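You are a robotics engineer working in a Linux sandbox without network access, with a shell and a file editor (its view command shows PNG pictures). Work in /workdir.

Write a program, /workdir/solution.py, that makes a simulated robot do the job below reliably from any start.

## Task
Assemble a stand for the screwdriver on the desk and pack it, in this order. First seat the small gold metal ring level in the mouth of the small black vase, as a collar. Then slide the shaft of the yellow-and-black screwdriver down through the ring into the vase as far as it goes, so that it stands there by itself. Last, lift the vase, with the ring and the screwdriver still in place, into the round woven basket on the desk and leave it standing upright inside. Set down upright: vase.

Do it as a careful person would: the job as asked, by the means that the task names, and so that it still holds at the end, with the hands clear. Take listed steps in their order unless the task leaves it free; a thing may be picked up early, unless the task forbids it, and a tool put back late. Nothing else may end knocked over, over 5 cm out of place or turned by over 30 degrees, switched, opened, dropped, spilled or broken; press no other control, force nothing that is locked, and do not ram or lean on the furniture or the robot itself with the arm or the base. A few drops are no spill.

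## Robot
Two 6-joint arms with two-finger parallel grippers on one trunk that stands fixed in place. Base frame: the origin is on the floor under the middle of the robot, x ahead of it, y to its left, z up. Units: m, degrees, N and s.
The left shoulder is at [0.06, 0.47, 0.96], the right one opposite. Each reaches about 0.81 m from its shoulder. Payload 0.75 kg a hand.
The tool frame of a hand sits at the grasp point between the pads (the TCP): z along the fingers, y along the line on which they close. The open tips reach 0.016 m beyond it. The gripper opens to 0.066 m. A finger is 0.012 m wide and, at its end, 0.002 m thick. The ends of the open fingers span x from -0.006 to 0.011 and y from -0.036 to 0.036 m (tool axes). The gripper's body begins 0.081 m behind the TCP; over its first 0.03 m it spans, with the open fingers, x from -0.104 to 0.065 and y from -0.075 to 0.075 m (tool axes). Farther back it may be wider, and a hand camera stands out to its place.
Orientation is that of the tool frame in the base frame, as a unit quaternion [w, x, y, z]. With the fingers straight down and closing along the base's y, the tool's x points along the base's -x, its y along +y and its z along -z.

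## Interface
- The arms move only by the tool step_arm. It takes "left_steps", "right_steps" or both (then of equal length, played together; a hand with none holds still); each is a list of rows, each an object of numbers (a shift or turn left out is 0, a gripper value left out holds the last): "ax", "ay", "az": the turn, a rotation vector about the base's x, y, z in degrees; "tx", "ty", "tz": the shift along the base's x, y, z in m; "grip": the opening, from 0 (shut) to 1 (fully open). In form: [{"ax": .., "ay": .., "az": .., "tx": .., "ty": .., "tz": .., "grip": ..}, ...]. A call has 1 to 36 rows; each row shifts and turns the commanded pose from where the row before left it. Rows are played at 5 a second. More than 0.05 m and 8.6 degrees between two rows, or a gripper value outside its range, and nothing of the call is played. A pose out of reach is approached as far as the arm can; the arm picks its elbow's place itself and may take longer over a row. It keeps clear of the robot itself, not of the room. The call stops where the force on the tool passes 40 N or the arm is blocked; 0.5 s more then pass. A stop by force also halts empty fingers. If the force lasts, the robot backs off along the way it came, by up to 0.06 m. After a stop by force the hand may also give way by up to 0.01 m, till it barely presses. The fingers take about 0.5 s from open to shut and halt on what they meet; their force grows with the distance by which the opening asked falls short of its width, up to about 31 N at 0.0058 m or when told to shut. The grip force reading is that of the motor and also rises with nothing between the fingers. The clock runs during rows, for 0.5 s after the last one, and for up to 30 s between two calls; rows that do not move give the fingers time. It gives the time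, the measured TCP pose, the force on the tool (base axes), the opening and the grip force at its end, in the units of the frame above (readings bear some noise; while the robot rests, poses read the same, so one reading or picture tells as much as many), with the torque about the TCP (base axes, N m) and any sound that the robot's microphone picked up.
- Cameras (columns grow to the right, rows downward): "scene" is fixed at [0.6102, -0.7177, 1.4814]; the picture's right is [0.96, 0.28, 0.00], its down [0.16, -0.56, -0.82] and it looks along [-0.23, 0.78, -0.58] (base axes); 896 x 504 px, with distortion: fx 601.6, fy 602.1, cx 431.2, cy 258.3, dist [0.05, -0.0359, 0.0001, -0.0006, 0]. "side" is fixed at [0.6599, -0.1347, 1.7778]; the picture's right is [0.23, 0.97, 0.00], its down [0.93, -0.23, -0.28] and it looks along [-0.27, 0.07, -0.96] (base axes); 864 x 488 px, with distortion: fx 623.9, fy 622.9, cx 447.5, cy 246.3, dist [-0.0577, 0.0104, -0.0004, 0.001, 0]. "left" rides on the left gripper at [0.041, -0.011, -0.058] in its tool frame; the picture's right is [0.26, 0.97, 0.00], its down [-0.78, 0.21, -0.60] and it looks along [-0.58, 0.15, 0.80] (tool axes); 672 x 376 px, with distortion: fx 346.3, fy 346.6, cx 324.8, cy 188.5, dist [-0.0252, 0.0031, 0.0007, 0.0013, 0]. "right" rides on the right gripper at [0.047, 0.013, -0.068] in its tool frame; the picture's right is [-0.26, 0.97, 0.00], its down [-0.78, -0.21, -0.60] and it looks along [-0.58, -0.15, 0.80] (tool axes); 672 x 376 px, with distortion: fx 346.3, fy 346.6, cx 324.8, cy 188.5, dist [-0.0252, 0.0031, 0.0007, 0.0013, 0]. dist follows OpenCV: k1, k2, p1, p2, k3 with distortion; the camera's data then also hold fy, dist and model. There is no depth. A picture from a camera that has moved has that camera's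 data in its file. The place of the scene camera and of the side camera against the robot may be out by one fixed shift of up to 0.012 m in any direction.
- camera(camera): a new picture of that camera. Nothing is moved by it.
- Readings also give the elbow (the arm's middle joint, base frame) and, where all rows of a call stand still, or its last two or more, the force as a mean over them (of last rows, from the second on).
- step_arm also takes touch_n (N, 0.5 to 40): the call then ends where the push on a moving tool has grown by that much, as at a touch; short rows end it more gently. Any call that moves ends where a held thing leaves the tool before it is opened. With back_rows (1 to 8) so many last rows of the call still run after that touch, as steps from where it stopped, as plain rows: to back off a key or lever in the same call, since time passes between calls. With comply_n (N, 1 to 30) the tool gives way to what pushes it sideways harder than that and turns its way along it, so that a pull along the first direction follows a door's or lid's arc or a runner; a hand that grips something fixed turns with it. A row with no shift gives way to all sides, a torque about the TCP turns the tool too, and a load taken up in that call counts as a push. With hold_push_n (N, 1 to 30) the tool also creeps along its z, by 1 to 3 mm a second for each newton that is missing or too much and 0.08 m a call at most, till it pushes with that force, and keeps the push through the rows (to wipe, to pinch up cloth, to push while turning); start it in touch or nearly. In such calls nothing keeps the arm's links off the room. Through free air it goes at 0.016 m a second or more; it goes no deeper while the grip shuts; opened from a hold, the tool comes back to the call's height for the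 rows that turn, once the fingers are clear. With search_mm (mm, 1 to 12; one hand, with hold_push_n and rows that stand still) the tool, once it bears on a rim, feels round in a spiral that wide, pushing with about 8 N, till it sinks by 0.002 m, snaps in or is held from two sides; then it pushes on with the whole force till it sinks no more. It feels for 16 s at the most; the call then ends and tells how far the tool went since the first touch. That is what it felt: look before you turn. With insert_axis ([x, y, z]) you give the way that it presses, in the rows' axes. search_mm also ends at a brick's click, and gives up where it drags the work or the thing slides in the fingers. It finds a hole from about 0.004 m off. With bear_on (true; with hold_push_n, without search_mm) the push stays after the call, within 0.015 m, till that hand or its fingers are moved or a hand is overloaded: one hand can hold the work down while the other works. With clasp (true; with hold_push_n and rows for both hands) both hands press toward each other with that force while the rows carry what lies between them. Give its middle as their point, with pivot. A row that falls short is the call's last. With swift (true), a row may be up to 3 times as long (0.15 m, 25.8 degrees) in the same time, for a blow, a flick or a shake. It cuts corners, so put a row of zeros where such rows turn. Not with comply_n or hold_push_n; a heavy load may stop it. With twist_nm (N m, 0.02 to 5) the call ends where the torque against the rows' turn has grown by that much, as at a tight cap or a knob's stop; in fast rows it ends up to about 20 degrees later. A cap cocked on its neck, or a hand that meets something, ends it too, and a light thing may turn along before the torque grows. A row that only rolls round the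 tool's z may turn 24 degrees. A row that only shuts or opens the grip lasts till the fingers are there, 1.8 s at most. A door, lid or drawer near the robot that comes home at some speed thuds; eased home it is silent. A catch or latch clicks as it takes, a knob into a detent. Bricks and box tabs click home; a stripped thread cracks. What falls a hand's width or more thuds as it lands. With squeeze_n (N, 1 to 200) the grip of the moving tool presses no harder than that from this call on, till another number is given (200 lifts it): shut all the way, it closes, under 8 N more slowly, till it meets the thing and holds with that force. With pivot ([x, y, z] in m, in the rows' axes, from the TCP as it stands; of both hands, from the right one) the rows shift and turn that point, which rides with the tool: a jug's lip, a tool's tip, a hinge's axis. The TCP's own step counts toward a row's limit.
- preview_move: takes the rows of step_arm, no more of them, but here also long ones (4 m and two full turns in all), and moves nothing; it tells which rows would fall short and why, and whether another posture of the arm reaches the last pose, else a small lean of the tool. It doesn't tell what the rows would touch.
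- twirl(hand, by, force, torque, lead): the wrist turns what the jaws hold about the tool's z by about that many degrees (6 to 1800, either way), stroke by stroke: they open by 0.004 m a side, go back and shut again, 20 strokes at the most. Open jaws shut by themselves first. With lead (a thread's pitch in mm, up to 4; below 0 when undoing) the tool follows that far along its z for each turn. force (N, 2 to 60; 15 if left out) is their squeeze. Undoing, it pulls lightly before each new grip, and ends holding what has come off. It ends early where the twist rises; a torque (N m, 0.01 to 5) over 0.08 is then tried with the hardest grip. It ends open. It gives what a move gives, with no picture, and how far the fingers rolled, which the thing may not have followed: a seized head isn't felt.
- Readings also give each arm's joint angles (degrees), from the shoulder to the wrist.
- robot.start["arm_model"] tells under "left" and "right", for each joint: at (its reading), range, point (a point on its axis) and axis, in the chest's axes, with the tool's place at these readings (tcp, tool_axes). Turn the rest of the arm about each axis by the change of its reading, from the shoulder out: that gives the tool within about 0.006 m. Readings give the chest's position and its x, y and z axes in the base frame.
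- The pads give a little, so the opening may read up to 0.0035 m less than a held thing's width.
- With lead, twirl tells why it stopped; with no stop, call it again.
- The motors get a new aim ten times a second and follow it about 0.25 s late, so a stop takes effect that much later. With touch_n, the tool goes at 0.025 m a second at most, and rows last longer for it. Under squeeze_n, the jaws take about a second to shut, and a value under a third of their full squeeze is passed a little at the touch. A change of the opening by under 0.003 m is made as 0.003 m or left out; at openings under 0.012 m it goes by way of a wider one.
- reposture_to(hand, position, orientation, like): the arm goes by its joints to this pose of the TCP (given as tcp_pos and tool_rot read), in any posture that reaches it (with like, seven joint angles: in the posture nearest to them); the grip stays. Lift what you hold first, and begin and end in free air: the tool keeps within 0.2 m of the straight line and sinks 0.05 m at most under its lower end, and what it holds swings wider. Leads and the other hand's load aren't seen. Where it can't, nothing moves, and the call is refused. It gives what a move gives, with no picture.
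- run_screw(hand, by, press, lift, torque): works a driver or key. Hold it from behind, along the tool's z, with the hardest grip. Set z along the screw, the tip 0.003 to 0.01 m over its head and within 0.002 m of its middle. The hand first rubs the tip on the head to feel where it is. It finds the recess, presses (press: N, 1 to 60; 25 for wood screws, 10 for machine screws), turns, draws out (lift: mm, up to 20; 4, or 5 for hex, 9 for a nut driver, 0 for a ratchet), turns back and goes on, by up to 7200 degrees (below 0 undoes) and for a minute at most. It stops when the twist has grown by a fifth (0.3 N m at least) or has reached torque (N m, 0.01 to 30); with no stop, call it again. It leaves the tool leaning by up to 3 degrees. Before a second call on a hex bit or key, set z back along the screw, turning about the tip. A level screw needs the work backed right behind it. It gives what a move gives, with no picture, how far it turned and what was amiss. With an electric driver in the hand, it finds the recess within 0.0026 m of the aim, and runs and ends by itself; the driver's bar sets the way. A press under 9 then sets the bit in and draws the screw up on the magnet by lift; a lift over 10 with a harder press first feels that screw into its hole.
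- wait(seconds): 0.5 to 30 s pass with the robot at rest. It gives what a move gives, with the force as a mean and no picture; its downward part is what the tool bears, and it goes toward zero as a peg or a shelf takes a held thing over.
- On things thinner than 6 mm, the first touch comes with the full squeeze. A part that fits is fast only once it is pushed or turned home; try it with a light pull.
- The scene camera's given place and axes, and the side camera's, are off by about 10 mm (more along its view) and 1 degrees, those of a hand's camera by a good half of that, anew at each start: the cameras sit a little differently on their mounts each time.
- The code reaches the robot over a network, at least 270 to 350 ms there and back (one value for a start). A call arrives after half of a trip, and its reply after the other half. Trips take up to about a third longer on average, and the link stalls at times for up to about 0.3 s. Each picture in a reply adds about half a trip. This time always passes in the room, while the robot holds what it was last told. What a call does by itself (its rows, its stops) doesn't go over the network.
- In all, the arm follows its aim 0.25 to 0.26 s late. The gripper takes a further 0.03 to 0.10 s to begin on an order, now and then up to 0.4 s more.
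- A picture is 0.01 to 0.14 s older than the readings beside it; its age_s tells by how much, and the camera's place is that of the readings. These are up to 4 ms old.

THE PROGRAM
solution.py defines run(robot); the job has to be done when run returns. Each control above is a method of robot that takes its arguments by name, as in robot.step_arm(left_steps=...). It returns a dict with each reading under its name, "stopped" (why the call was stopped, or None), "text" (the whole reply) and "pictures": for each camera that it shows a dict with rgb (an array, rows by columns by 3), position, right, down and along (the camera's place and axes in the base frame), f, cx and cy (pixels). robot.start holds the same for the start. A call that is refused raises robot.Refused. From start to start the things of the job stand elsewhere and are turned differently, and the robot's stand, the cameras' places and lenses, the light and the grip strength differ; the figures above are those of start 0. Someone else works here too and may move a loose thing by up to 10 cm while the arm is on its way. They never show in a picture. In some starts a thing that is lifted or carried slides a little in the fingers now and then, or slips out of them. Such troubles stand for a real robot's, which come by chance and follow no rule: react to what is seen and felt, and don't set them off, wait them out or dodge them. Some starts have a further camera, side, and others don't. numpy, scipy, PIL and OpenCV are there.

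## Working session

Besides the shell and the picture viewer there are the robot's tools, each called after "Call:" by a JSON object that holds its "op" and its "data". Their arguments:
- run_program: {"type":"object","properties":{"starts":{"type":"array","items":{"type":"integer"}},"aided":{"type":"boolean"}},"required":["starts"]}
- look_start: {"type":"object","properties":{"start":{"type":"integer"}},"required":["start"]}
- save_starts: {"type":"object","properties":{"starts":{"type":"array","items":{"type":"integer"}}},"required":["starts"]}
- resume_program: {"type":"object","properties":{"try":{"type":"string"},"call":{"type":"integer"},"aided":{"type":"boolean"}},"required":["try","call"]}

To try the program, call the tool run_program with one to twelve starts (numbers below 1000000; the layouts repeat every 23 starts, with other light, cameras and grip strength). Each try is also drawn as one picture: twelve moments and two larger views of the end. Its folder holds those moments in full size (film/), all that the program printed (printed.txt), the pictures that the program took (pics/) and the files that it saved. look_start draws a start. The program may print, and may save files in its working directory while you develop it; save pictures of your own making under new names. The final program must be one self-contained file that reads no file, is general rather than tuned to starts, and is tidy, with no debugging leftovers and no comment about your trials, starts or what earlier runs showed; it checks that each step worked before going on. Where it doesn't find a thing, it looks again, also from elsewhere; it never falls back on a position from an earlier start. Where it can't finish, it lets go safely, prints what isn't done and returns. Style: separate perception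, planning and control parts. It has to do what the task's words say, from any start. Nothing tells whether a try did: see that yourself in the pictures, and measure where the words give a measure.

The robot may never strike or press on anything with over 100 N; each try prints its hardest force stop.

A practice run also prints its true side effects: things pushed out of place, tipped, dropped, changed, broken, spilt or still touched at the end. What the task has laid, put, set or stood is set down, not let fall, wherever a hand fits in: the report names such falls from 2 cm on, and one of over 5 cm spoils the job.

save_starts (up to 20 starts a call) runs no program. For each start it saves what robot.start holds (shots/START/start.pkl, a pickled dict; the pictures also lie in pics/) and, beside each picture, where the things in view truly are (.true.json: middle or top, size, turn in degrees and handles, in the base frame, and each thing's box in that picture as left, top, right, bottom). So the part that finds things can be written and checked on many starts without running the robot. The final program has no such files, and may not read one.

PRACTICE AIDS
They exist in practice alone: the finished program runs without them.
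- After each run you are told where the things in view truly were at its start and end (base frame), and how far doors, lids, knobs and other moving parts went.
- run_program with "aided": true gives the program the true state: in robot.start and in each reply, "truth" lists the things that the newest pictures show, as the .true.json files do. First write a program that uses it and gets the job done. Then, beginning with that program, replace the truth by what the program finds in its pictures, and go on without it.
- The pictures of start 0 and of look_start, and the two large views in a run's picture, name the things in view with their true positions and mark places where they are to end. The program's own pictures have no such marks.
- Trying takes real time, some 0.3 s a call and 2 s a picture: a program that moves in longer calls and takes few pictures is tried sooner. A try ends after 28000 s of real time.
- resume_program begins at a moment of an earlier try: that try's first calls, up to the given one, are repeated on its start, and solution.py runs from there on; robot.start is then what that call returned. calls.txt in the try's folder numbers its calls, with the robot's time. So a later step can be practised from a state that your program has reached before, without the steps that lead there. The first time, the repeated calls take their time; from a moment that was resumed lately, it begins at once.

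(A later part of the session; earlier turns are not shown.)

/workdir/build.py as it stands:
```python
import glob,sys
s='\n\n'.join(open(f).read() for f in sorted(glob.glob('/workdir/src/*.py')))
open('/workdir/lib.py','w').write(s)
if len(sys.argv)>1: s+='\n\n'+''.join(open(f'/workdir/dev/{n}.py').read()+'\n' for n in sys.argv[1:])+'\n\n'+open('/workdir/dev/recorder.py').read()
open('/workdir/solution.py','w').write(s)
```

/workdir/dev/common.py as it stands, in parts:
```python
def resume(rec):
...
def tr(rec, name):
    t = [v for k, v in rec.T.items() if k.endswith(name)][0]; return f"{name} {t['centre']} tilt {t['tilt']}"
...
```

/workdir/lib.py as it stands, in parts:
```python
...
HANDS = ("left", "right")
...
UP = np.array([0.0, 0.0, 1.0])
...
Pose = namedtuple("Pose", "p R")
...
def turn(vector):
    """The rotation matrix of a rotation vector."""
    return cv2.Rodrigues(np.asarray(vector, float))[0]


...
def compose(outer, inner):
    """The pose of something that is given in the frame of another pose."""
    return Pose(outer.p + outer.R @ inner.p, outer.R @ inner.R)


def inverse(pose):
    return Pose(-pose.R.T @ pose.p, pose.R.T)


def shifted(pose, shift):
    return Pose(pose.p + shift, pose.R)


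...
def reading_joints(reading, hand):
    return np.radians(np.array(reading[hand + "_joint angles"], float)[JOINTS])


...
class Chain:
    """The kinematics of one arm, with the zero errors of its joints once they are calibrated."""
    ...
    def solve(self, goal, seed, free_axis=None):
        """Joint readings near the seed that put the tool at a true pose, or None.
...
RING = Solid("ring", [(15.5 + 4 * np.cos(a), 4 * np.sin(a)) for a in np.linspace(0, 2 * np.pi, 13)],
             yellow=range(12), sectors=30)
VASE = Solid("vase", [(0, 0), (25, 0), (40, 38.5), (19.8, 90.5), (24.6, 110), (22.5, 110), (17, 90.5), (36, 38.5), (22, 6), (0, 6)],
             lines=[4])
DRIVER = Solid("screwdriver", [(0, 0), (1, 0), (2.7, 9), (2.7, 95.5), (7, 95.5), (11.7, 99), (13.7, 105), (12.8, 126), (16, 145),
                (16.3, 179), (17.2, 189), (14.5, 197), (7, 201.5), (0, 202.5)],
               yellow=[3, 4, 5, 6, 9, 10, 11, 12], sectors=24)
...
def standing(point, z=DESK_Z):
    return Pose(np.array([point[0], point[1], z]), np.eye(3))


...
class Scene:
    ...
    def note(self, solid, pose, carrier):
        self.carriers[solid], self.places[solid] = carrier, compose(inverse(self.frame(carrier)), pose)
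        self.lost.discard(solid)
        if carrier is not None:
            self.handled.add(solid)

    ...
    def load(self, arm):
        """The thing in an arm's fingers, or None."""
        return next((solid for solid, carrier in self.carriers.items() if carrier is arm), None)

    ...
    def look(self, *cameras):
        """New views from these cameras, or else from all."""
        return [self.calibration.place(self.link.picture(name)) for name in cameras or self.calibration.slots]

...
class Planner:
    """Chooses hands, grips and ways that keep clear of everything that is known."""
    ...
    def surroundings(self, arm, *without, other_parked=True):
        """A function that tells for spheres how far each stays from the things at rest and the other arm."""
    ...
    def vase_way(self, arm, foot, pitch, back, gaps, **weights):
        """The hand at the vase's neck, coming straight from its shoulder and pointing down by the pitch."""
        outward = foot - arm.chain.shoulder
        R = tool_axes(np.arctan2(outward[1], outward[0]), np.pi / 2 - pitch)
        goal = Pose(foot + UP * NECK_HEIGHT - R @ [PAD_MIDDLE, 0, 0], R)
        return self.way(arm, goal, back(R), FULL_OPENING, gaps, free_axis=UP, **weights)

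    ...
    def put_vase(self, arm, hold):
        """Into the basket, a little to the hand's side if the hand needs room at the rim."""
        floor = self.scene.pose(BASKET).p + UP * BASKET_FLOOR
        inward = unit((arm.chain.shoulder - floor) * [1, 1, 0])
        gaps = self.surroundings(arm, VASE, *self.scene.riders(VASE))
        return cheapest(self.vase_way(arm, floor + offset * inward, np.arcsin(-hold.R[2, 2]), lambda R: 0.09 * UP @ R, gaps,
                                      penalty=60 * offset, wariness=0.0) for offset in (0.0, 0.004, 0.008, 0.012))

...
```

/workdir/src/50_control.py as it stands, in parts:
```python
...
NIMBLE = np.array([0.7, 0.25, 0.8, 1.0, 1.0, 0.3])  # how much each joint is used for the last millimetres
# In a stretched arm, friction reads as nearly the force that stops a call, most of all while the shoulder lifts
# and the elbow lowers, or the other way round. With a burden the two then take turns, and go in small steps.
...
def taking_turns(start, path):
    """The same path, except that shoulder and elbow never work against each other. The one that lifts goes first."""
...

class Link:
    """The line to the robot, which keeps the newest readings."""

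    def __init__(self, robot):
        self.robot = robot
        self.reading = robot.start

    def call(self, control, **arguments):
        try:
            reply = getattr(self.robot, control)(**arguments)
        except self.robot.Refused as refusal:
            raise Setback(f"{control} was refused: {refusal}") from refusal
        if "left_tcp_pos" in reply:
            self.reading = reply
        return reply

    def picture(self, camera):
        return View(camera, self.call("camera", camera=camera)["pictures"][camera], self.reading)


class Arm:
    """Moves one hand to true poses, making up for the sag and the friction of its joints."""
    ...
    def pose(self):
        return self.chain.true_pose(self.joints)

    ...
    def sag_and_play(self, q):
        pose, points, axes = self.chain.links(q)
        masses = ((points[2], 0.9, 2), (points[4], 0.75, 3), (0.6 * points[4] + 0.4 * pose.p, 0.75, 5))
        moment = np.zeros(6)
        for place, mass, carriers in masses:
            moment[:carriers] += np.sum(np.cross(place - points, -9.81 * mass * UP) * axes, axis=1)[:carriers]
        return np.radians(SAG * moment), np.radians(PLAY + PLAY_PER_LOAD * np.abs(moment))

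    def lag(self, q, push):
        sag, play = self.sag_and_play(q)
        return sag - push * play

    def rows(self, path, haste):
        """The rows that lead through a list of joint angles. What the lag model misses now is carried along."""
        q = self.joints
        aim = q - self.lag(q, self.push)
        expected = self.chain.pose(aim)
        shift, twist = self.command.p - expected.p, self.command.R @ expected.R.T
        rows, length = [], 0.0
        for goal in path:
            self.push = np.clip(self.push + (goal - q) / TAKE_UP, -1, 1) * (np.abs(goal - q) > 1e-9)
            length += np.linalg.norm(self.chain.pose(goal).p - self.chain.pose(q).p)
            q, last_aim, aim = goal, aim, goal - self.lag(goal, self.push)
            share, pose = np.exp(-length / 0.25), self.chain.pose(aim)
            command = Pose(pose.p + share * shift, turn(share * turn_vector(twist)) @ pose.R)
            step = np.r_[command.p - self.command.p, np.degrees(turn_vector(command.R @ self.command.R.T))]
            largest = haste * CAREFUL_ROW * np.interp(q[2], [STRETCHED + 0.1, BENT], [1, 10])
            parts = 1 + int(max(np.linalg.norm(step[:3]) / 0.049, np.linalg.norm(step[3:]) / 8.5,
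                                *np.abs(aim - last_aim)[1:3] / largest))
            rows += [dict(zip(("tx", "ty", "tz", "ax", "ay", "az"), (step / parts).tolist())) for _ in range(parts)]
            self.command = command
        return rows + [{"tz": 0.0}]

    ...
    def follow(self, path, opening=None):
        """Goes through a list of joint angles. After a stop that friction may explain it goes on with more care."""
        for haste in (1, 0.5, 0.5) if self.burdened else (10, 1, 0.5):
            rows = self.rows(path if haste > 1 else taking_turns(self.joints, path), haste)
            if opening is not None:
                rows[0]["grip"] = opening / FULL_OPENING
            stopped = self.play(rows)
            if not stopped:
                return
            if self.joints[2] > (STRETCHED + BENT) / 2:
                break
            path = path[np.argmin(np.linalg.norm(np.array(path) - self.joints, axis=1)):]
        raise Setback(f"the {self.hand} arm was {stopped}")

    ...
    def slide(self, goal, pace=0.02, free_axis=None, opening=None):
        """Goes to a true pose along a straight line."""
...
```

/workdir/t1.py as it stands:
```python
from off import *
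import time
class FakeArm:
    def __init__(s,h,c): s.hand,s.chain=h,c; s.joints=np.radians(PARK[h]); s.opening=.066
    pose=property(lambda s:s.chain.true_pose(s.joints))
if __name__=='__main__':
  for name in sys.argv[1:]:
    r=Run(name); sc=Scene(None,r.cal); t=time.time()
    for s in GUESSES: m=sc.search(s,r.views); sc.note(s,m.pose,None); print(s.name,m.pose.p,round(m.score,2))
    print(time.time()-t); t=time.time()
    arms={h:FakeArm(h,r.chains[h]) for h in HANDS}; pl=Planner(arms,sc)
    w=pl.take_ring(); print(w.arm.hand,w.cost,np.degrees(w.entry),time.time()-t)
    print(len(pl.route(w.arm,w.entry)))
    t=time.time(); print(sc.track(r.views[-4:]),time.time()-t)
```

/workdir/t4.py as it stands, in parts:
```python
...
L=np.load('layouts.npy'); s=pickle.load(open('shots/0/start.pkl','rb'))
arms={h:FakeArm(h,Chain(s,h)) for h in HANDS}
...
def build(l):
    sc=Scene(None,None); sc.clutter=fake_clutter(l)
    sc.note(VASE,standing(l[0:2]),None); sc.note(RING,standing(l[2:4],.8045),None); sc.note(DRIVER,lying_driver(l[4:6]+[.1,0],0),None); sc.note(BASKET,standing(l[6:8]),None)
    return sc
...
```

Call:
{"op": "resume_program", "data": {"try": "019_start1", "call": 183, "aided": true}}

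```text
start 1: the program ran to its end; ended at 300 s after 12 calls; force stops 3, the hardest at 40 N; side effects: clay vase is still touched; picture: runs/025_start1/film.png
truly, at the start (base frame, m): throwing ring middle [0.4, 0.06, 0.805], turned 0.0 degrees; clay vase middle [0.37, 0.18, 0.855], turned 0.0 degrees; cross screwdriver middle [0.53, -0.02, 0.815], turned 0.0 degrees; coiled basket middle [0.364, -0.137, 0.835], turned -92.0 degrees; display turntable switch middle [0.486, 0.16, 0.846], turned to -0.0 degrees (shut 0.0, open 36.0); clay hen middle [0.38, 0.34, 0.848], turned -90.0 degrees; voice fader middle [0.402, -0.27, 0.85], slid to 0.0 (shut 0.0, open 0.064); keys fader middle [0.402, -0.326, 0.85], slid to 0.0 (shut 0.0, open 0.064); display turntable plate middle [0.61, 0.23, 0.841], turned to 0.0 degrees (shut 0.0, open 360.0); display turntable middle [0.59, 0.23, 0.817], turned -90.0 degrees; voice bass knob middle [0.51, -0.27, 0.85], turned to 130.0 degrees (shut 0.0, open 260.0); voice treble knob middle [0.562, -0.27, 0.85], turned to 130.0 degrees (shut 0.0, open 260.0); tape fader middle [0.402, -0.382, 0.85], slid to 0.0 (shut 0.0, open 0.064); keys bass knob middle [0.51, -0.326, 0.85], turned to 130.0 degrees (shut 0.0, open 260.0)
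truly, at the end (base frame, m): throwing ring middle [0.385, 0.205, 1.0], turned 21.0 degrees; clay vase middle [0.386, 0.205, 0.944], turned -4.0 degrees; cross screwdriver middle [0.383, 0.202, 1.001], turned -44.0 degrees; coiled basket middle [0.364, -0.137, 0.835], turned -92.0 degrees; display turntable switch middle [0.486, 0.16, 0.846], turned to -0.0 degrees (shut 0.0, open 36.0); clay hen middle [0.38, 0.34, 0.848], turned -90.0 degrees; display turntable middle [0.59, 0.23, 0.817], turned -90.0 degrees; display turntable plate middle [0.61, 0.23, 0.841], turned to 0.0 degrees (shut 0.0, open 360.0)
truly, parts that move: display turntable switch turns from 0 (shut) to 36 (open) degrees: -0 at the start, -0 to -0 on the way, -0 at the end; voice fader slides from 0 (shut) to 64 (open) mm: 0 at the start, 0 to 0 on the way, 0 at the end; keys fader slides from 0 (shut) to 64 (open) mm: 0 at the start, 0 to 0 on the way, 0 at the end; display turntable plate turns from 0 (shut) to 360 (open) degrees: 0 at the start, 0 to 0 on the way, 0 at the end; voice bass knob turns from 0 (shut) to 260 (open) degrees: 130 at the start, 130 to 130 on the way, 130 at the end; voice treble knob turns from 0 (shut) to 260 (open) degrees: 130 at the start, 130 to 130 on the way, 130 at the end; tape fader slides from 0 (shut) to 64 (open) mm: 0 at the start, 0 to 0 on the way, 0 at the end; keys bass knob turns from 0 (shut) to 260 (open) degrees: 130 at the start, 130 to 130 on the way, 130 at the end
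lift 4.6s [0.372 0.183 0.974] [45. 55.] [  1.   0. -13.] 0
out 18.0s [0.386 0.206 0.985] [54. 36.] [-2. -1. -3.] 0
Traceback (most recent call last):
  File "solution.py", line 1717, in run
    try: main(rec)
         ~~~~^^^^^
  File "solution.py", line 1686, in main
    go("in", shifted(home, [0, -.12, .09]), .015)
    ~~^^^^^^^^^^^^^^^^^^^^^^^^^^^^^^^^^^^^^^^^^^^
  File "solution.py", line 1681, in go
    arm.slide(pose, pace, UP); x = job.link.reading
    ~~~~~~~~~^^^^^^^^^^^^^^^^
  File "solution.py", line 1313, in slide
    self.follow(path, opening)
    ~~~~~~~~~~~^^^^^^^^^^^^^^^
  File "solution.py", line 1293, in follow
    raise Setback(f"the {self.hand} arm was {stopped}")
<run_path>.Setback: the right arm was stopped in row 14 (right hand): the force on the tool passed its limit at 40 N (the readings are from after the stop); the commanded pose is now the measured one
```

```bash
cd /workdir && python3 - <<'E'
from off import *
log,notes=pickle.load(open('runs/025_start1/log.pkl','rb'))
ch=Chain(log[0][2],'right')
cmd=None
for i,(n,k,x) in enumerate(log):
    q=np.degrees(reading_joints(x,'right'))
    print(i,n,len(k.get('right_steps',[])),x['time_s'],q.round(1),np.round(x['right_ft_force']),(x.get('stopped') or '')[:20])
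    if n=='reposture_to' and k['hand']=='right':
        w,a,b,c=k['orientation']; cmd=Pose(np.array(k['position']),Rotation.from_quat([a,b,c,w]).as_matrix()); qq=np.radians(q)
    if n=='step_arm':
        out=[]
        for r in k['right_steps']:
            cmd=Pose(cmd.p+[r.get('tx',0),r.get('ty',0),r.get('tz',0)],turn(np.radians([r.get('ax',0),r.get('ay',0),r.get('az',0)]))@cmd.R)
            qq=ch.solve(cmd,qq); out.append(np.degrees(qq[1:3]).round(1))
        if x.get('stopped'): print('    ',' '.join('%.1f/%.1f'%tuple(o) for o in out[:22]))
E
```

```text
0 start 0 263.4 [64.2 50.5 60.8 -9.1  9.2 11.2] [ -7. -22.   3.] 
1 reposture_to 0 264.5 [64.2 50.5 60.8 -9.1  9.3 11.2] [ -8. -21.   3.] 
2 reposture_to 0 265.5 [64.1 50.6 60.7 -9.7  9.2 11.6] [ 0. -3. -2.] 
3 step_arm 19 270.1 [64.9 45.4 54.6 -9.4 21.7 12.2] [  1.   0. -13.] 
4 step_arm 36 278.2 [65.  48.9 44.  -9.8 27.2 12.5] [ 1.  2. -3.] 
5 step_arm 36 286.2 [65.  53.7 37.1 -9.1 30.6 12.1] [-15. -34.  -6.] 
6 step_arm 5 288.1 [65.  54.4 35.7 -9.3 31.5 11.8] [-2. -1. -3.] 
7 step_arm 36 290.2 [65.  54.3 36.3 -9.4 30.  12.2] [ 6. 12.  2.] stopped in row 7 (ri
     51.1/36.4 50.6/36.5 50.1/36.4 49.7/36.4 49.3/36.2 48.9/36.0 49.3/36.1 49.8/36.1 50.3/36.1 50.3/37.0 50.2/37.8 50.3/38.6 50.3/39.3 50.3/38.9 49.8/39.0 49.3/39.0 48.9/39.0 48.4/38.9 48.0/38.8 47.6/38.6 48.1/38.7 48.5/38.7
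8 reposture_to 0 291.2 [65.  54.3 36.3 -9.4 30.2 12.3] [2. 6. 1.] 
9 step_arm 36 293.9 [64.9 54.3 36.7 -9.2 29.5 11.8] [ 4. 12.  1.] stopped in row 10 (r
     52.2/36.0 51.9/36.0 51.6/36.1 51.4/36.1 51.1/36.1 50.9/36.1 50.7/36.1 50.4/36.1 50.2/36.0 50.0/36.0 49.8/35.9 49.6/35.9 49.8/35.9 50.1/35.9 50.3/35.9 50.5/35.9 50.8/35.9 51.1/35.9 51.0/36.4 51.0/36.9 51.0/37.4 51.0/37.9
10 reposture_to 0 294.9 [64.9 54.3 36.8 -9.1 29.6 11.9] [2. 6. 0.] 
11 step_arm 36 298.6 [64.9 54.2 36.6 -9.8 29.2 12.1] [ 5. 12.  2.] stopped in row 14 (r
     52.2/36.4 51.9/36.4 51.6/36.5 51.4/36.5 51.1/36.5 50.9/36.5 50.7/36.5 50.4/36.5 50.2/36.5 50.0/36.4 49.8/36.4 49.6/36.3 49.8/36.3 50.0/36.4 50.3/36.4 50.5/36.4 50.8/36.4 51.0/36.3 51.0/36.8 51.0/37.3 51.0/37.7 51.0/38.2
12 reposture_to 0 299.7 [64.9 54.2 36.6 -9.7 29.5 12.1] [ -5. -10.  -5.] 
```

```bash
cd /workdir && cat > t14.py <<'E'
from off import *
for run in ('024_start1','025_start1','022_start1'):
  log,notes=pickle.load(open(f'runs/{run}/log.pkl','rb'))
  ch=Chain(log[0][2],'right'); arm=Arm.__new__(Arm); arm.chain=ch
  for i,(n,k,x) in enumerate(log):
    q=reading_joints(x,'right')
    if n=='reposture_to' and k['hand']=='right':
        w,a,b,c=k['orientation']; cmd=Pose(np.array(k['position']),Rotation.from_quat([a,b,c,w]).as_matrix()); qq=q; last=q
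    if n=='step_arm':
        for r in k['right_steps']:
            cmd=Pose(cmd.p+[r.get('tx',0),r.get('ty',0),r.get('tz',0)],turn(np.radians([r.get('ax',0),r.get('ay',0),r.get('az',0)]))@cmd.R)
            qq=ch.solve(cmd,qq)
        if not x.get('stopped'):
            sag,play=arm.sag_and_play(q)
            print(run[:3],i,'q',np.degrees(q[1:3]).round(),'moved',np.degrees(q-last)[[1,2,4]].round(1),'lag',np.degrees(q-qq)[[1,2,4]].round(2),'sag',np.degrees(sag[[1,2,4]]).round(2),'play',np.degrees(play[[1,2,4]]).round(2),np.round(x['right_ft_force']),'z%.3f'%x['right_tcp_pos'][2])
        last=q
E
python3 t14.py
```

```text
024 3 q [45. 55.] moved [-5.2 -6.1 12.5] lag [ 3.96  1.19 -0.16] sag [1.77 0.44 0.36] play [1.41 0.39 0.16] [  1.   0. -13.] z0.972
024 4 q [51. 41.] moved [  5.9 -13.2   6.8] lag [1.29 0.49 0.57] sag [1.84 0.44 0.36] play [1.45 0.39 0.16] [-14. -32.  -6.] z0.985
025 3 q [45. 55.] moved [-5.2 -6.1 12.5] lag [ 3.96  1.19 -0.16] sag [1.77 0.44 0.36] play [1.41 0.39 0.16] [  1.   0. -13.] z0.972
025 4 q [49. 44.] moved [  3.5 -10.6   5.5] lag [2.13 1.15 0.24] sag [1.82 0.44 0.37] play [1.44 0.39 0.16] [ 1.  2. -3.] z0.998
025 5 q [54. 37.] moved [ 4.8 -6.9  3.4] lag [1.17 0.56 0.57] sag [1.86 0.44 0.36] play [1.47 0.39 0.16] [-15. -34.  -6.] z0.983
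025 6 q [54. 36.] moved [ 0.7 -1.4  0.9] lag [ 2.81 -0.66  1.39] sag [1.87 0.44 0.36] play [1.47 0.39 0.16] [-2. -1. -3.] z0.983
022 3 q [49. 63.] moved [-1.6  2.4  0. ] lag [ 3.92  0.35 -0.18] sag [1.77 0.41 0.36] play [1.41 0.38 0.16] [ 11.  26. -12.] z0.896
022 4 q [50. 61.] moved [ 1.2 -2.2  0.6] lag [0.82 1.06 0.48] sag [1.78 0.42 0.37] play [1.42 0.39 0.16] [-11. -23.   1.] z0.895
022 7 q [49. 63.] moved [ -0.2   7.6 -11. ] lag [ 4.05 -0.15  0.93] sag [1.77 0.41 0.36] play [1.41 0.39 0.16] [ 11.  30. -10.] z0.897
022 8 q [50. 61.] moved [ 1.3 -1.5 -1. ] lag [1.13 0.68 0.7 ] sag [1.79 0.42 0.36] play [1.42 0.39 0.16] [ -8. -23.   2.] z0.896
022 11 q [49. 63.] moved [-1.1  4.4 -6.7] lag [ 4.07 -0.22  0.95] sag [1.77 0.41 0.36] play [1.41 0.39 0.16] [ 12.  29. -10.] z0.898
022 12 q [50. 61.] moved [ 1.  -1.1 -0.6] lag [0.9  0.95 0.76] sag [1.78 0.42 0.36] play [1.42 0.39 0.16] [-10. -23.   1.] z0.896
022 15 q [49. 63.] moved [-0.8  5.9 -8.1] lag [ 4.03 -0.24  1.04] sag [1.77 0.41 0.36] play [1.41 0.39 0.16] [ 11.  30. -10.] z0.897
022 16 q [50. 62.] moved [ 0.9 -0.7 -1.5] lag [0.72 1.34 0.45] sag [1.78 0.41 0.37] play [1.42 0.39 0.16] [-10. -22.   2.] z0.895
022 17 q [45. 55.] moved [-5.4 -6.5 12.4] lag [ 3.73  1.61 -0.33] sag [1.76 0.44 0.36] play [1.41 0.39 0.16] [ -0.   0. -14.] z0.978
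022 18 q [48. 63.] moved [  3.3   8.1 -11.7] lag [0.82 0.54 0.19] sag [1.76 0.42 0.36] play [1.41 0.39 0.16] [-1.  1.  2.] z0.907
022 19 q [51. 61.] moved [ 2.7 -2.7 -0.1] lag [0.88 1.18 0.02] sag [1.79 0.42 0.36] play [1.42 0.39 0.16] [ -8. -24.   0.] z0.895
022 20 q [45. 54.] moved [-5.5 -6.5 12.9] lag [ 3.64  1.69 -0.24] sag [1.77 0.44 0.36] play [1.41 0.39 0.16] [  2.   4. -13.] z0.979
```

```bash
cd /workdir && python3 - <<'E'
p='/workdir/src/50_control.py'; s=open(p).read()
a=s.index('# In a stretched arm'); b=s.index('class Link')
s=s[:a]+'''BURDEN = 0.4  # the mass of the vase, kg

# In a stretched arm, friction reads as about the force that stops a call, most of all while the shoulder lifts
# and the elbow lowers, or the other way round. So with a burden it goes in hops, and in small steps.
STRETCHED, BENT = np.radians([58, 100])  # angles of the elbow
CAREFUL_ROW = np.radians([0.5, 1.0])  # the largest steps of the shoulder and the elbow
LONGEST_HOP, HOP_START = np.radians([8, 0.6])


def in_hops(start, path):
    """The same path, but where shoulder and elbow would work against each other, both lift and then both lower."""
    steps = []
    for last, q in zip([start, *path], path):
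        change = q - last
        if min(last[2], q[2]) > STRETCHED or change[1] * change[2] >= 0:
            steps.append(q)
            continue
        level = np.array([[0, 1, 0, 0, -np.cos(q[3]), 0], [0, 0, 1, 0, -np.cos(q[3]), 0]])
        count = int(abs(change[2]) / LONGEST_HOP) + 1
        rise, fall = -HOP_START * level.sum(0), np.maximum(change[1:3], 0) @ level / count
        for end in np.linspace(last, q, count + 1)[1:]:
            steps += [end - change / count + rise, end - fall + 2 * rise, end - fall + rise, end]
    return steps


'''+s[b:]
s=s.replace("taking_turns(self","in_hops(self").replace(" * (np.abs(goal - q) > 1e-9)","")
s=s.replace('''        masses = ((points[2], 0.9, 2), (points[4], 0.75, 3), (0.6 * points[4] + 0.4 * pose.p, 0.75, 5))
''','''        masses = ((points[2], 0.9, 2), (points[4], 0.75, 3), (0.6 * points[4] + 0.4 * pose.p, 0.75, 5),
                  (pose.p, BURDEN * self.burdened, 5))
''')
open(p,'w').write(s)
E
python3 - <<'E'
import sys; sys.path.insert(0,'/workdir')
import subprocess; subprocess.run('cd /workdir; python3 build.py state common lift',shell=True)
from off import *
log,notes=pickle.load(open('/workdir/runs/025_start1/log.pkl','rb'))
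arm=Arm.__new__(Arm); arm.chain=Chain(log[0][2],'right'); q=reading_joints(log[3][2],'right')
for arm.burdened in (False,True): print([np.degrees(v).round(2) for v in arm.sag_and_play(q)])
E
```

```text
[array([0.  , 1.77, 0.44, 0.03, 0.36, 0.  ]), array([0.16, 1.41, 0.39, 0.16, 0.16, 0.17])]
[array([0.  , 2.23, 0.6 , 0.06, 0.84, 0.  ]), array([0.16, 1.68, 0.44, 0.16, 0.16, 0.17])]
```

Call:
{"op": "resume_program", "data": {"try": "019_start1", "call": 183, "aided": true}}

```text
start 1: the program ran to its end; ended at 309 s after 14 calls; force stops 4, the hardest at 40 N; side effects: clay vase is still touched; picture: runs/026_start1/film.png
truly, at the start (base frame, m): throwing ring middle [0.4, 0.06, 0.805], turned 0.0 degrees; clay vase middle [0.37, 0.18, 0.855], turned 0.0 degrees; cross screwdriver middle [0.53, -0.02, 0.815], turned 0.0 degrees; coiled basket middle [0.364, -0.137, 0.835], turned -92.0 degrees; display turntable switch middle [0.486, 0.16, 0.846], turned to -0.0 degrees (shut 0.0, open 36.0); clay hen middle [0.38, 0.34, 0.848], turned -90.0 degrees; voice fader middle [0.402, -0.27, 0.85], slid to 0.0 (shut 0.0, open 0.064); keys fader middle [0.402, -0.326, 0.85], slid to 0.0 (shut 0.0, open 0.064); display turntable plate middle [0.61, 0.23, 0.841], turned to 0.0 degrees (shut 0.0, open 360.0); display turntable middle [0.59, 0.23, 0.817], turned -90.0 degrees; voice bass knob middle [0.51, -0.27, 0.85], turned to 130.0 degrees (shut 0.0, open 260.0); voice treble knob middle [0.562, -0.27, 0.85], turned to 130.0 degrees (shut 0.0, open 260.0); tape fader middle [0.402, -0.382, 0.85], slid to 0.0 (shut 0.0, open 0.064); keys bass knob middle [0.51, -0.326, 0.85], turned to 130.0 degrees (shut 0.0, open 260.0)
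truly, at the end (base frame, m): throwing ring middle [0.384, 0.198, 1.023], turned 20.0 degrees; clay vase middle [0.383, 0.196, 0.968], turned -5.0 degrees; cross screwdriver middle [0.382, 0.195, 1.025], turned -101.0 degrees; coiled basket middle [0.364, -0.137, 0.835], turned -92.0 degrees; display turntable switch middle [0.486, 0.16, 0.846], turned to -0.0 degrees (shut 0.0, open 36.0); clay hen middle [0.38, 0.34, 0.848], turned -90.0 degrees; display turntable middle [0.59, 0.23, 0.817], turned -90.0 degrees; display turntable plate middle [0.61, 0.23, 0.841], turned to 0.0 degrees (shut 0.0, open 360.0)
truly, parts that move: display turntable switch turns from 0 (shut) to 36 (open) degrees: -0 at the start, -0 to -0 on the way, -0 at the end; voice fader slides from 0 (shut) to 64 (open) mm: 0 at the start, 0 to 0 on the way, 0 at the end; keys fader slides from 0 (shut) to 64 (open) mm: 0 at the start, 0 to 0 on the way, 0 at the end; display turntable plate turns from 0 (shut) to 360 (open) degrees: 0 at the start, 0 to 0 on the way, 0 at the end; voice bass knob turns from 0 (shut) to 260 (open) degrees: 130 at the start, 130 to 130 on the way, 130 at the end; voice treble knob turns from 0 (shut) to 260 (open) degrees: 130 at the start, 130 to 130 on the way, 130 at the end; tape fader slides from 0 (shut) to 64 (open) mm: 0 at the start, 0 to 0 on the way, 0 at the end; keys bass knob turns from 0 (shut) to 260 (open) degrees: 130 at the start, 130 to 130 on the way, 130 at the end
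lift 4.6s [0.372 0.182 0.981] [45. 55.] [  0.  -0. -14.] 0
out 24.1s [0.384 0.206 0.98 ] [54. 38.] [3. 6. 5.] 1
Traceback (most recent call last):
  File "solution.py", line 1721, in run
    try: main(rec)
         ~~~~^^^^^
  File "solution.py", line 1690, in main
    go("in", shifted(home, [0, -.12, .09]), .015)
    ~~^^^^^^^^^^^^^^^^^^^^^^^^^^^^^^^^^^^^^^^^^^^
  File "solution.py", line 1685, in go
    arm.slide(pose, pace, UP); x = job.link.reading
    ~~~~~~~~~^^^^^^^^^^^^^^^^
  File "solution.py", line 1317, in slide
    self.follow(path, opening)
    ~~~~~~~~~~~^^^^^^^^^^^^^^^
  File "solution.py", line 1297, in follow
    raise Setback(f"the {self.hand} arm was {stopped}")
<run_path>.Setback: the right arm was stopped in row 16 (right hand): the force on the tool passed its limit at 40 N (the readings are from after the stop); the commanded pose is now the measured one
```

```bash
cd /workdir && cat > t15.py <<'E'
from off import *
log,notes=pickle.load(open(f'runs/{sys.argv[1]}/log.pkl','rb'))
ch=Chain(log[0][2],'right')
for i,(n,k,x) in enumerate(log):
    if n=='camera': continue
    q=np.degrees(reading_joints(x,'right'))
    if n=='reposture_to' and k['hand']=='right':
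        w,a,b,c=k['orientation']; cmd=Pose(np.array(k['position']),Rotation.from_quat([a,b,c,w]).as_matrix()); qq=np.radians(q)
    if n=='step_arm':
        print(i,len(k.get('right_steps',[])),x['time_s'],q[[1,2,4]].round(1),np.round(x['right_ft_force']),(x.get('stopped') or '')[:18])
        out=[]
        for r in k['right_steps']:
            cmd=Pose(cmd.p+[r.get('tx',0),r.get('ty',0),r.get('tz',0)],turn(np.radians([r.get('ax',0),r.get('ay',0),r.get('az',0)]))@cmd.R)
            qq=ch.solve(cmd,qq); out.append(np.degrees(qq[[1,2,4]]).round(1))
        if x.get('stopped'):
            m=int(x['stopped'].split()[3]); print('    ',' '.join('%.1f/%.1f/%.1f'%tuple(o) for o in out[max(0,m-12):m]))
E
python3 t15.py 026_start1
```

```text
3 19 270.1 [44.8 54.7 21.7] [  0.  -0. -14.] 
4 36 278.4 [47.9 47.4 26.2] [  2.   5. -11.] 
5 36 286.4 [50.8 38.  32.7] [  4.  10. -13.] 
6 19 288.3 [50.7 36.3 34.6] [-0.  3.  1.] stopped in row 5 (
     45.9/35.9/33.5 46.0/34.8/34.6 46.3/35.2/34.4 46.7/35.5/34.1 47.1/35.7/33.9
8 20 294.2 [53.6 38.3 29.2] [3. 6. 5.] 
9 36 298.1 [53.6 35.3 33.9] [ 6. 12.  2.] stopped in row 16 
     50.7/36.4/30.1 50.3/36.2/30.3 49.9/35.9/30.5 49.6/35.5/30.8 49.3/35.1/31.1 48.7/35.1/31.5 48.3/35.1/32.0 47.8/35.1/32.5 47.4/35.0/33.0 46.9/34.8/33.5 46.5/34.7/34.1 46.1/34.4/34.7
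11 36 303.1 [53.5 33.3 35.7] [ -4. -10.  -3.] stopped in row 15 
     50.2/34.5/33.6 50.0/34.4/33.7 49.8/34.3/33.8 49.5/34.2/34.0 49.3/34.1/34.1 49.1/33.9/34.3 48.9/33.7/34.5 48.7/33.7/34.6 48.4/33.6/34.8 48.2/33.6/35.0 47.9/33.5/35.2 47.7/33.4/35.4
13 36 308.2 [53.4 32.4 37.3] [-2. -3. -1.] stopped in row 16 
     49.9/32.4/35.5 49.7/32.3/35.6 49.5/32.2/35.7 49.3/32.1/35.9 49.1/31.9/36.1 48.9/31.7/36.2 48.6/31.7/36.4 48.4/31.6/36.6 48.1/31.6/36.8 47.9/31.5/37.1 47.7/31.4/37.3 47.4/31.3/37.5
```

```bash
cd /workdir && cat > dev/lift.py <<'E'
def main(rec):
    job = resume(rec); arm = job.arms["right"]; home = arm.pose; arm.burdened = True
    def n_stops(): return sum(1 for n, k, x in rec.log if x.get("stopped"))
    def show(tag, t0):
        x = job.link.reading
        print(tag, "%.1fs" % (x["time_s"] - t0), arm.pose.p.round(3), np.degrees(arm.joints).round()[1:], np.round(x["right_ft_force"]), n_stops())
    def rp(tag, pose):
        t0 = job.link.reading["time_s"]
        q = arm.chain.solve(pose, arm.joints, UP); push = np.sign(q - arm.joints); c = arm.chain.pose(q - arm.lag(q, push))
        x, y, z, w = Rotation.from_matrix(c.R).as_quat()
        job.link.call("reposture_to", hand="right", position=c.p.tolist(), orientation=[float(w), float(x), float(y), float(z)], like=np.degrees(np.insert(q, 2, 0.0)).tolist())
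        arm.command, arm.push = c, push
        show(tag, t0)
    arm.slide(shifted(home, .09 * UP), .02, UP)
    for i in range(2):
        rp("out", shifted(home, [.012, .024, .09]))
        rp("in", shifted(home, [0, -.03, .09]))
        job.scene.look("scene"); print(tr(rec, "vase"), tr(rec, "ring"), tr(rec, "driver"))
    rp("out", shifted(home, [.012, .024, .09]))
    rp("up", shifted(home, [0.004, 0.006, .16]))
    rp("in", shifted(home, [0, -.03, .11]))
E
python3 build.py state common lift
```

```text
(no output)
```

Call:
{"op": "resume_program", "data": {"try": "019_start1", "call": 183, "aided": true}}

```text
start 1: the program ran to its end; ended at 281 s after 12 calls; force stops 4, the hardest at 51 N; side effects: clay vase is still touched; picture: runs/027_start1/film.png
truly, at the start (base frame, m): throwing ring middle [0.4, 0.06, 0.805], turned 0.0 degrees; clay vase middle [0.37, 0.18, 0.855], turned 0.0 degrees; cross screwdriver middle [0.53, -0.02, 0.815], turned 0.0 degrees; coiled basket middle [0.364, -0.137, 0.835], turned -92.0 degrees; display turntable switch middle [0.486, 0.16, 0.846], turned to -0.0 degrees (shut 0.0, open 36.0); clay hen middle [0.38, 0.34, 0.848], turned -90.0 degrees; voice fader middle [0.402, -0.27, 0.85], slid to 0.0 (shut 0.0, open 0.064); keys fader middle [0.402, -0.326, 0.85], slid to 0.0 (shut 0.0, open 0.064); display turntable plate middle [0.61, 0.23, 0.841], turned to 0.0 degrees (shut 0.0, open 360.0); display turntable middle [0.59, 0.23, 0.817], turned -90.0 degrees; voice bass knob middle [0.51, -0.27, 0.85], turned to 130.0 degrees (shut 0.0, open 260.0); voice treble knob middle [0.562, -0.27, 0.85], turned to 130.0 degrees (shut 0.0, open 260.0); tape fader middle [0.402, -0.382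, 0.85], slid to 0.0 (shut 0.0, open 0.064); keys bass knob middle [0.51, -0.326, 0.85], turned to 130.0 degrees (shut 0.0, open 260.0)
truly, at the end (base frame, m): throwing ring middle [0.377, 0.192, 0.954], turned 21.0 degrees; clay vase middle [0.375, 0.186, 0.899], turned -4.0 degrees; cross screwdriver middle [0.375, 0.189, 0.955], turned -116.0 degrees; coiled basket middle [0.364, -0.137, 0.835], turned -92.0 degrees; display turntable switch middle [0.486, 0.16, 0.846], turned to -0.0 degrees (shut 0.0, open 36.0); clay hen middle [0.38, 0.34, 0.848], turned -90.0 degrees; display turntable middle [0.59, 0.23, 0.817], turned -90.0 degrees; display turntable plate middle [0.61, 0.23, 0.841], turned to 0.0 degrees (shut 0.0, open 360.0)
truly, parts that move: display turntable switch turns from 0 (shut) to 36 (open) degrees: -0 at the start, -0 to -0 on the way, -0 at the end; voice fader slides from 0 (shut) to 64 (open) mm: 0 at the start, 0 to 0 on the way, 0 at the end; keys fader slides from 0 (shut) to 64 (open) mm: 0 at the start, 0 to 0 on the way, 0 at the end; display turntable plate turns from 0 (shut) to 360 (open) degrees: 0 at the start, 0 to 0 on the way, 0 at the end; voice bass knob turns from 0 (shut) to 260 (open) degrees: 130 at the start, 130 to 130 on the way, 130 at the end; voice treble knob turns from 0 (shut) to 260 (open) degrees: 130 at the start, 130 to 130 on the way, 130 at the end; tape fader slides from 0 (shut) to 64 (open) mm: 0 at the start, 0 to 0 on the way, 0 at the end; keys bass knob turns from 0 (shut) to 260 (open) degrees: 130 at the start, 130 to 130 on the way, 130 at the end
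out 1.4s [0.384 0.207 0.982] [54. 38. -9. 29. 12.] [-14. -33.  -6.] 0
in 1.4s [0.381 0.196 0.935] [53. 45. -9. 26. 11.] [-12. -25.  -5.] 1
vase [0.378, 0.191, 0.896] tilt 4 ring [0.379, 0.195, 0.951] tilt 4 driver [0.377, 0.192, 0.952] tilt 85
out 1.7s [0.384 0.207 0.983] [54. 37. -9. 30. 11.] [-14. -34.  -6.] 1
in 1.4s [0.382 0.197 0.937] [54. 44. -9. 26. 12.] [-11. -25.  -5.] 2
vase [0.378, 0.193, 0.896] tilt 4 ring [0.379, 0.196, 0.952] tilt 4 driver [0.377, 0.194, 0.953] tilt 86
out 1.7s [0.384 0.207 0.987] [54. 38. -9. 29. 12.] [  2.   1. -13.] 2
up 1.3s [0.38  0.201 0.981] [53. 37. -9. 34. 12.] [-2. -2. -0.] 3
in 1.5s [0.38  0.191 0.937] [53. 44. -9. 30. 12.] [ -9. -21.  -5.] 4
```

```bash
cd /workdir && cat > t16.py <<'E'
from t4 import *
for i,dv in ((18,[0,0]),(1,[0,0]),(1,[.05,.04]),(2,[.05,.07]),(12,[0,.07])):
    sc=build(L[i]); sc.note(VASE,shifted(sc.pose(VASE),[*dv,0]),None); v=sc.pose(VASE).p
    sc.note(RING,standing(v,.911),VASE); sc.note(DRIVER,standing(v,.812),VASE); pl=Planner(arms,sc)
    for h in HANDS:
        out=f'{i} {v[:2].round(2)} {h[0]}'
        for pitch in (5,10,15,20,25,30,38,45,60):
            w=pl.vase_way(arms[h],v,np.radians(pitch),lambda R:[0,0,-.1],pl.surroundings(arms[h]))
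            if not w: continue
            p=pl.put_vase(w.arm,compose(inverse(sc.pose(VASE)),w.goal))
            out+=f' |p{pitch} {w.cost:.1f} e{np.degrees(w.arm.chain.solve(w.goal,w.entry,UP)[2]):.0f}'+(f' {p.cost:.1f} e{np.degrees(p.entry[2]):.0f}' if p else ' -')
        print(out)
E
python3 t16.py
```

```text
18 [0.42 0.18] l |p15 3.5 e138 1.1 e74 |p20 2.5 e137 0.7 e70 |p25 1.8 e136 0.4 e64 |p30 1.7 e133 0.0 e57 |p38 1.2 e129 0.0 e46 |p45 2.4 e125 0.7 e28
18 [0.42 0.18] r |p15 1.2 e60 1.1 e133 |p20 0.9 e58 0.7 e130 |p25 0.9 e54 0.4 e126 |p30 1.0 e49 0.0 e122 |p38 1.5 e37 0.0 e117
1 [0.37 0.18] l |p15 3.5 e146 1.1 e86 |p20 2.5 e145 0.7 e82 |p25 2.2 e143 0.4 e77 |p30 1.8 e141 0.0 e72 |p38 1.2 e137 0.0 e63 |p45 2.4 e133 0.0 e53
1 [0.37 0.18] r |p15 1.2 e70 1.1 e140 |p20 0.9 e68 0.7 e137 |p25 0.9 e65 0.4 e134 |p30 1.0 e61 0.0 e130 |p38 1.2 e52 0.0 e125 |p45 2.6 e41 0.0 e119
1 [0.42 0.22] l |p15 4.7 e143 1.1 e86 |p20 4.3 e142 0.7 e82 |p25 3.9 e141 0.4 e77 |p30 3.6 e139 0.0 e72 |p38 3.8 e134 0.0 e63 |p45 4.4 e130 0.0 e53
1 [0.42 0.22] r |p15 2.4 e40 1.1 e140 |p20 2.2 e36 0.7 e137
2 [0.42 0.2 ] l |p15 5.2 e141 1.1 e61 |p20 4.9 e140 0.7 e55 |p25 4.9 e138 0.4 e47 |p30 4.9 e136 0.3 e36 |p38 4.3 e132 1.5 e26 |p45 4.4 e128 -
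2 [0.42 0.2 ] r |p15 2.3 e52 1.1 e142 |p20 1.9 e49 0.7 e139 |p25 2.1 e44 0.4 e135 |p30 2.3 e37 0.0 e131
12 [0.42 0.2 ] l |p15 5.1 e141 1.1 e51 |p20 4.4 e140 0.8 e47 |p25 4.1 e138 0.7 e37 |p30 4.0 e136 1.3 e30 |p38 3.9 e132 - |p45 4.9 e128 -
12 [0.42 0.2 ] r |p15 2.2 e52 1.1 e130 |p20 1.8 e49 0.7 e127 |p25 1.8 e44 0.4 e123 |p30 2.0 e37 0.0 e119
```

```bash
cd /workdir && cat > dev/lift.py <<'E'
def main(rec):
    job = resume(rec); arm = job.arms["right"]; home = arm.pose; arm.burdened = True
    def n_stops(): return sum(1 for n, k, x in rec.log if x.get("stopped"))
    def go(tag, pose, pace=.015):
        t0 = job.link.reading["time_s"]
        try: arm.slide(pose, pace, UP)
        except Setback: tag += " FAIL"
        x = job.link.reading
        print(tag, "%.0fs" % (x["time_s"] - t0), np.degrees(arm.joints).round()[1:3], np.round(x["right_ft_force"]), n_stops(), end=" | ")
    hops = in_hops
    go("lift", shifted(home, .09 * UP), .02)
    for d in (.004, .007, .0095):
        for name, f in (("hop", hops), ("straight", lambda s, p: p)):
            globals()["in_hops"] = lambda s, p: p
            go("out", shifted(home, [d, 2 * d, .09]))
            globals()["in_hops"] = f
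            go(name, shifted(home, [0, -.03, .09])); print()
E
python3 build.py state common lift
```

```text
(no output)
```

Call:
{"op": "resume_program", "data": {"try": "019_start1", "call": 183, "aided": true}}

```text
start 1: the program ran to its end; ended at 390 s after 31 calls; force stops 7, the hardest at 40 N; side effects: clay vase is still touched; picture: runs/028_start1/film.png
truly, at the start (base frame, m): throwing ring middle [0.4, 0.06, 0.805], turned 0.0 degrees; clay vase middle [0.37, 0.18, 0.855], turned 0.0 degrees; cross screwdriver middle [0.53, -0.02, 0.815], turned 0.0 degrees; coiled basket middle [0.364, -0.137, 0.835], turned -92.0 degrees; display turntable switch middle [0.486, 0.16, 0.846], turned to -0.0 degrees (shut 0.0, open 36.0); clay hen middle [0.38, 0.34, 0.848], turned -90.0 degrees; voice fader middle [0.402, -0.27, 0.85], slid to 0.0 (shut 0.0, open 0.064); keys fader middle [0.402, -0.326, 0.85], slid to 0.0 (shut 0.0, open 0.064); display turntable plate middle [0.61, 0.23, 0.841], turned to 0.0 degrees (shut 0.0, open 360.0); display turntable middle [0.59, 0.23, 0.817], turned -90.0 degrees; voice bass knob middle [0.51, -0.27, 0.85], turned to 130.0 degrees (shut 0.0, open 260.0); voice treble knob middle [0.562, -0.27, 0.85], turned to 130.0 degrees (shut 0.0, open 260.0); tape fader middle [0.402, -0.382, 0.85], slid to 0.0 (shut 0.0, open 0.064); keys bass knob middle [0.51, -0.326, 0.85], turned to 130.0 degrees (shut 0.0, open 260.0)
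truly, at the end (base frame, m): throwing ring middle [0.378, 0.196, 0.972], turned 22.0 degrees; clay vase middle [0.378, 0.194, 0.916], turned -3.0 degrees; cross screwdriver middle [0.376, 0.194, 0.973], turned -91.0 degrees; coiled basket middle [0.364, -0.137, 0.835], turned -92.0 degrees; display turntable switch middle [0.486, 0.16, 0.846], turned to -0.0 degrees (shut 0.0, open 36.0); clay hen middle [0.38, 0.34, 0.848], turned -90.0 degrees; display turntable middle [0.59, 0.23, 0.817], turned -90.0 degrees; display turntable plate middle [0.61, 0.23, 0.841], turned to 0.0 degrees (shut 0.0, open 360.0)
truly, parts that move: display turntable switch turns from 0 (shut) to 36 (open) degrees: -0 at the start, -0 to -0 on the way, -0 at the end; voice fader slides from 0 (shut) to 64 (open) mm: 0 at the start, 0 to 0 on the way, 0 at the end; keys fader slides from 0 (shut) to 64 (open) mm: 0 at the start, 0 to 0 on the way, 0 at the end; display turntable plate turns from 0 (shut) to 360 (open) degrees: 0 at the start, 0 to 0 on the way, 0 at the end; voice bass knob turns from 0 (shut) to 260 (open) degrees: 130 at the start, 130 to 130 on the way, 130 at the end; voice treble knob turns from 0 (shut) to 260 (open) degrees: 130 at the start, 130 to 130 on the way, 130 at the end; tape fader slides from 0 (shut) to 64 (open) mm: 0 at the start, 0 to 0 on the way, 0 at the end; keys bass knob turns from 0 (shut) to 260 (open) degrees: 130 at the start, 130 to 130 on the way, 130 at the end
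lift 5s [45. 55.] [  0.  -1. -13.] 0 | out 3s [47. 50.] [-11. -28.  -5.] 0 | hop 16s [38. 66.] [10. 27. -4.] 0 | 
out 6s [48. 50.] [-12. -30.  -6.] 0 | straight 6s [38. 66.] [11. 28. -4.] 0 | 
out 8s [49. 46.] [-14. -31.  -6.] 0 | hop 23s [38. 67.] [12. 27. -5.] 0 | 
out 7s [50. 46.] [-13. -32.  -6.] 0 | straight 16s [38. 67.] [12. 27. -5.] 1 | 
out 8s [52. 42.] [-13. -32.  -6.] 1 | hop FAIL 13s [51. 38.] [ -8. -20.  -9.] 4 | 
out 2s [52. 41.] [2. 5. 4.] 4 | straight FAIL 11s [52. 45.] [-4. -9. -5.] 7 |
```

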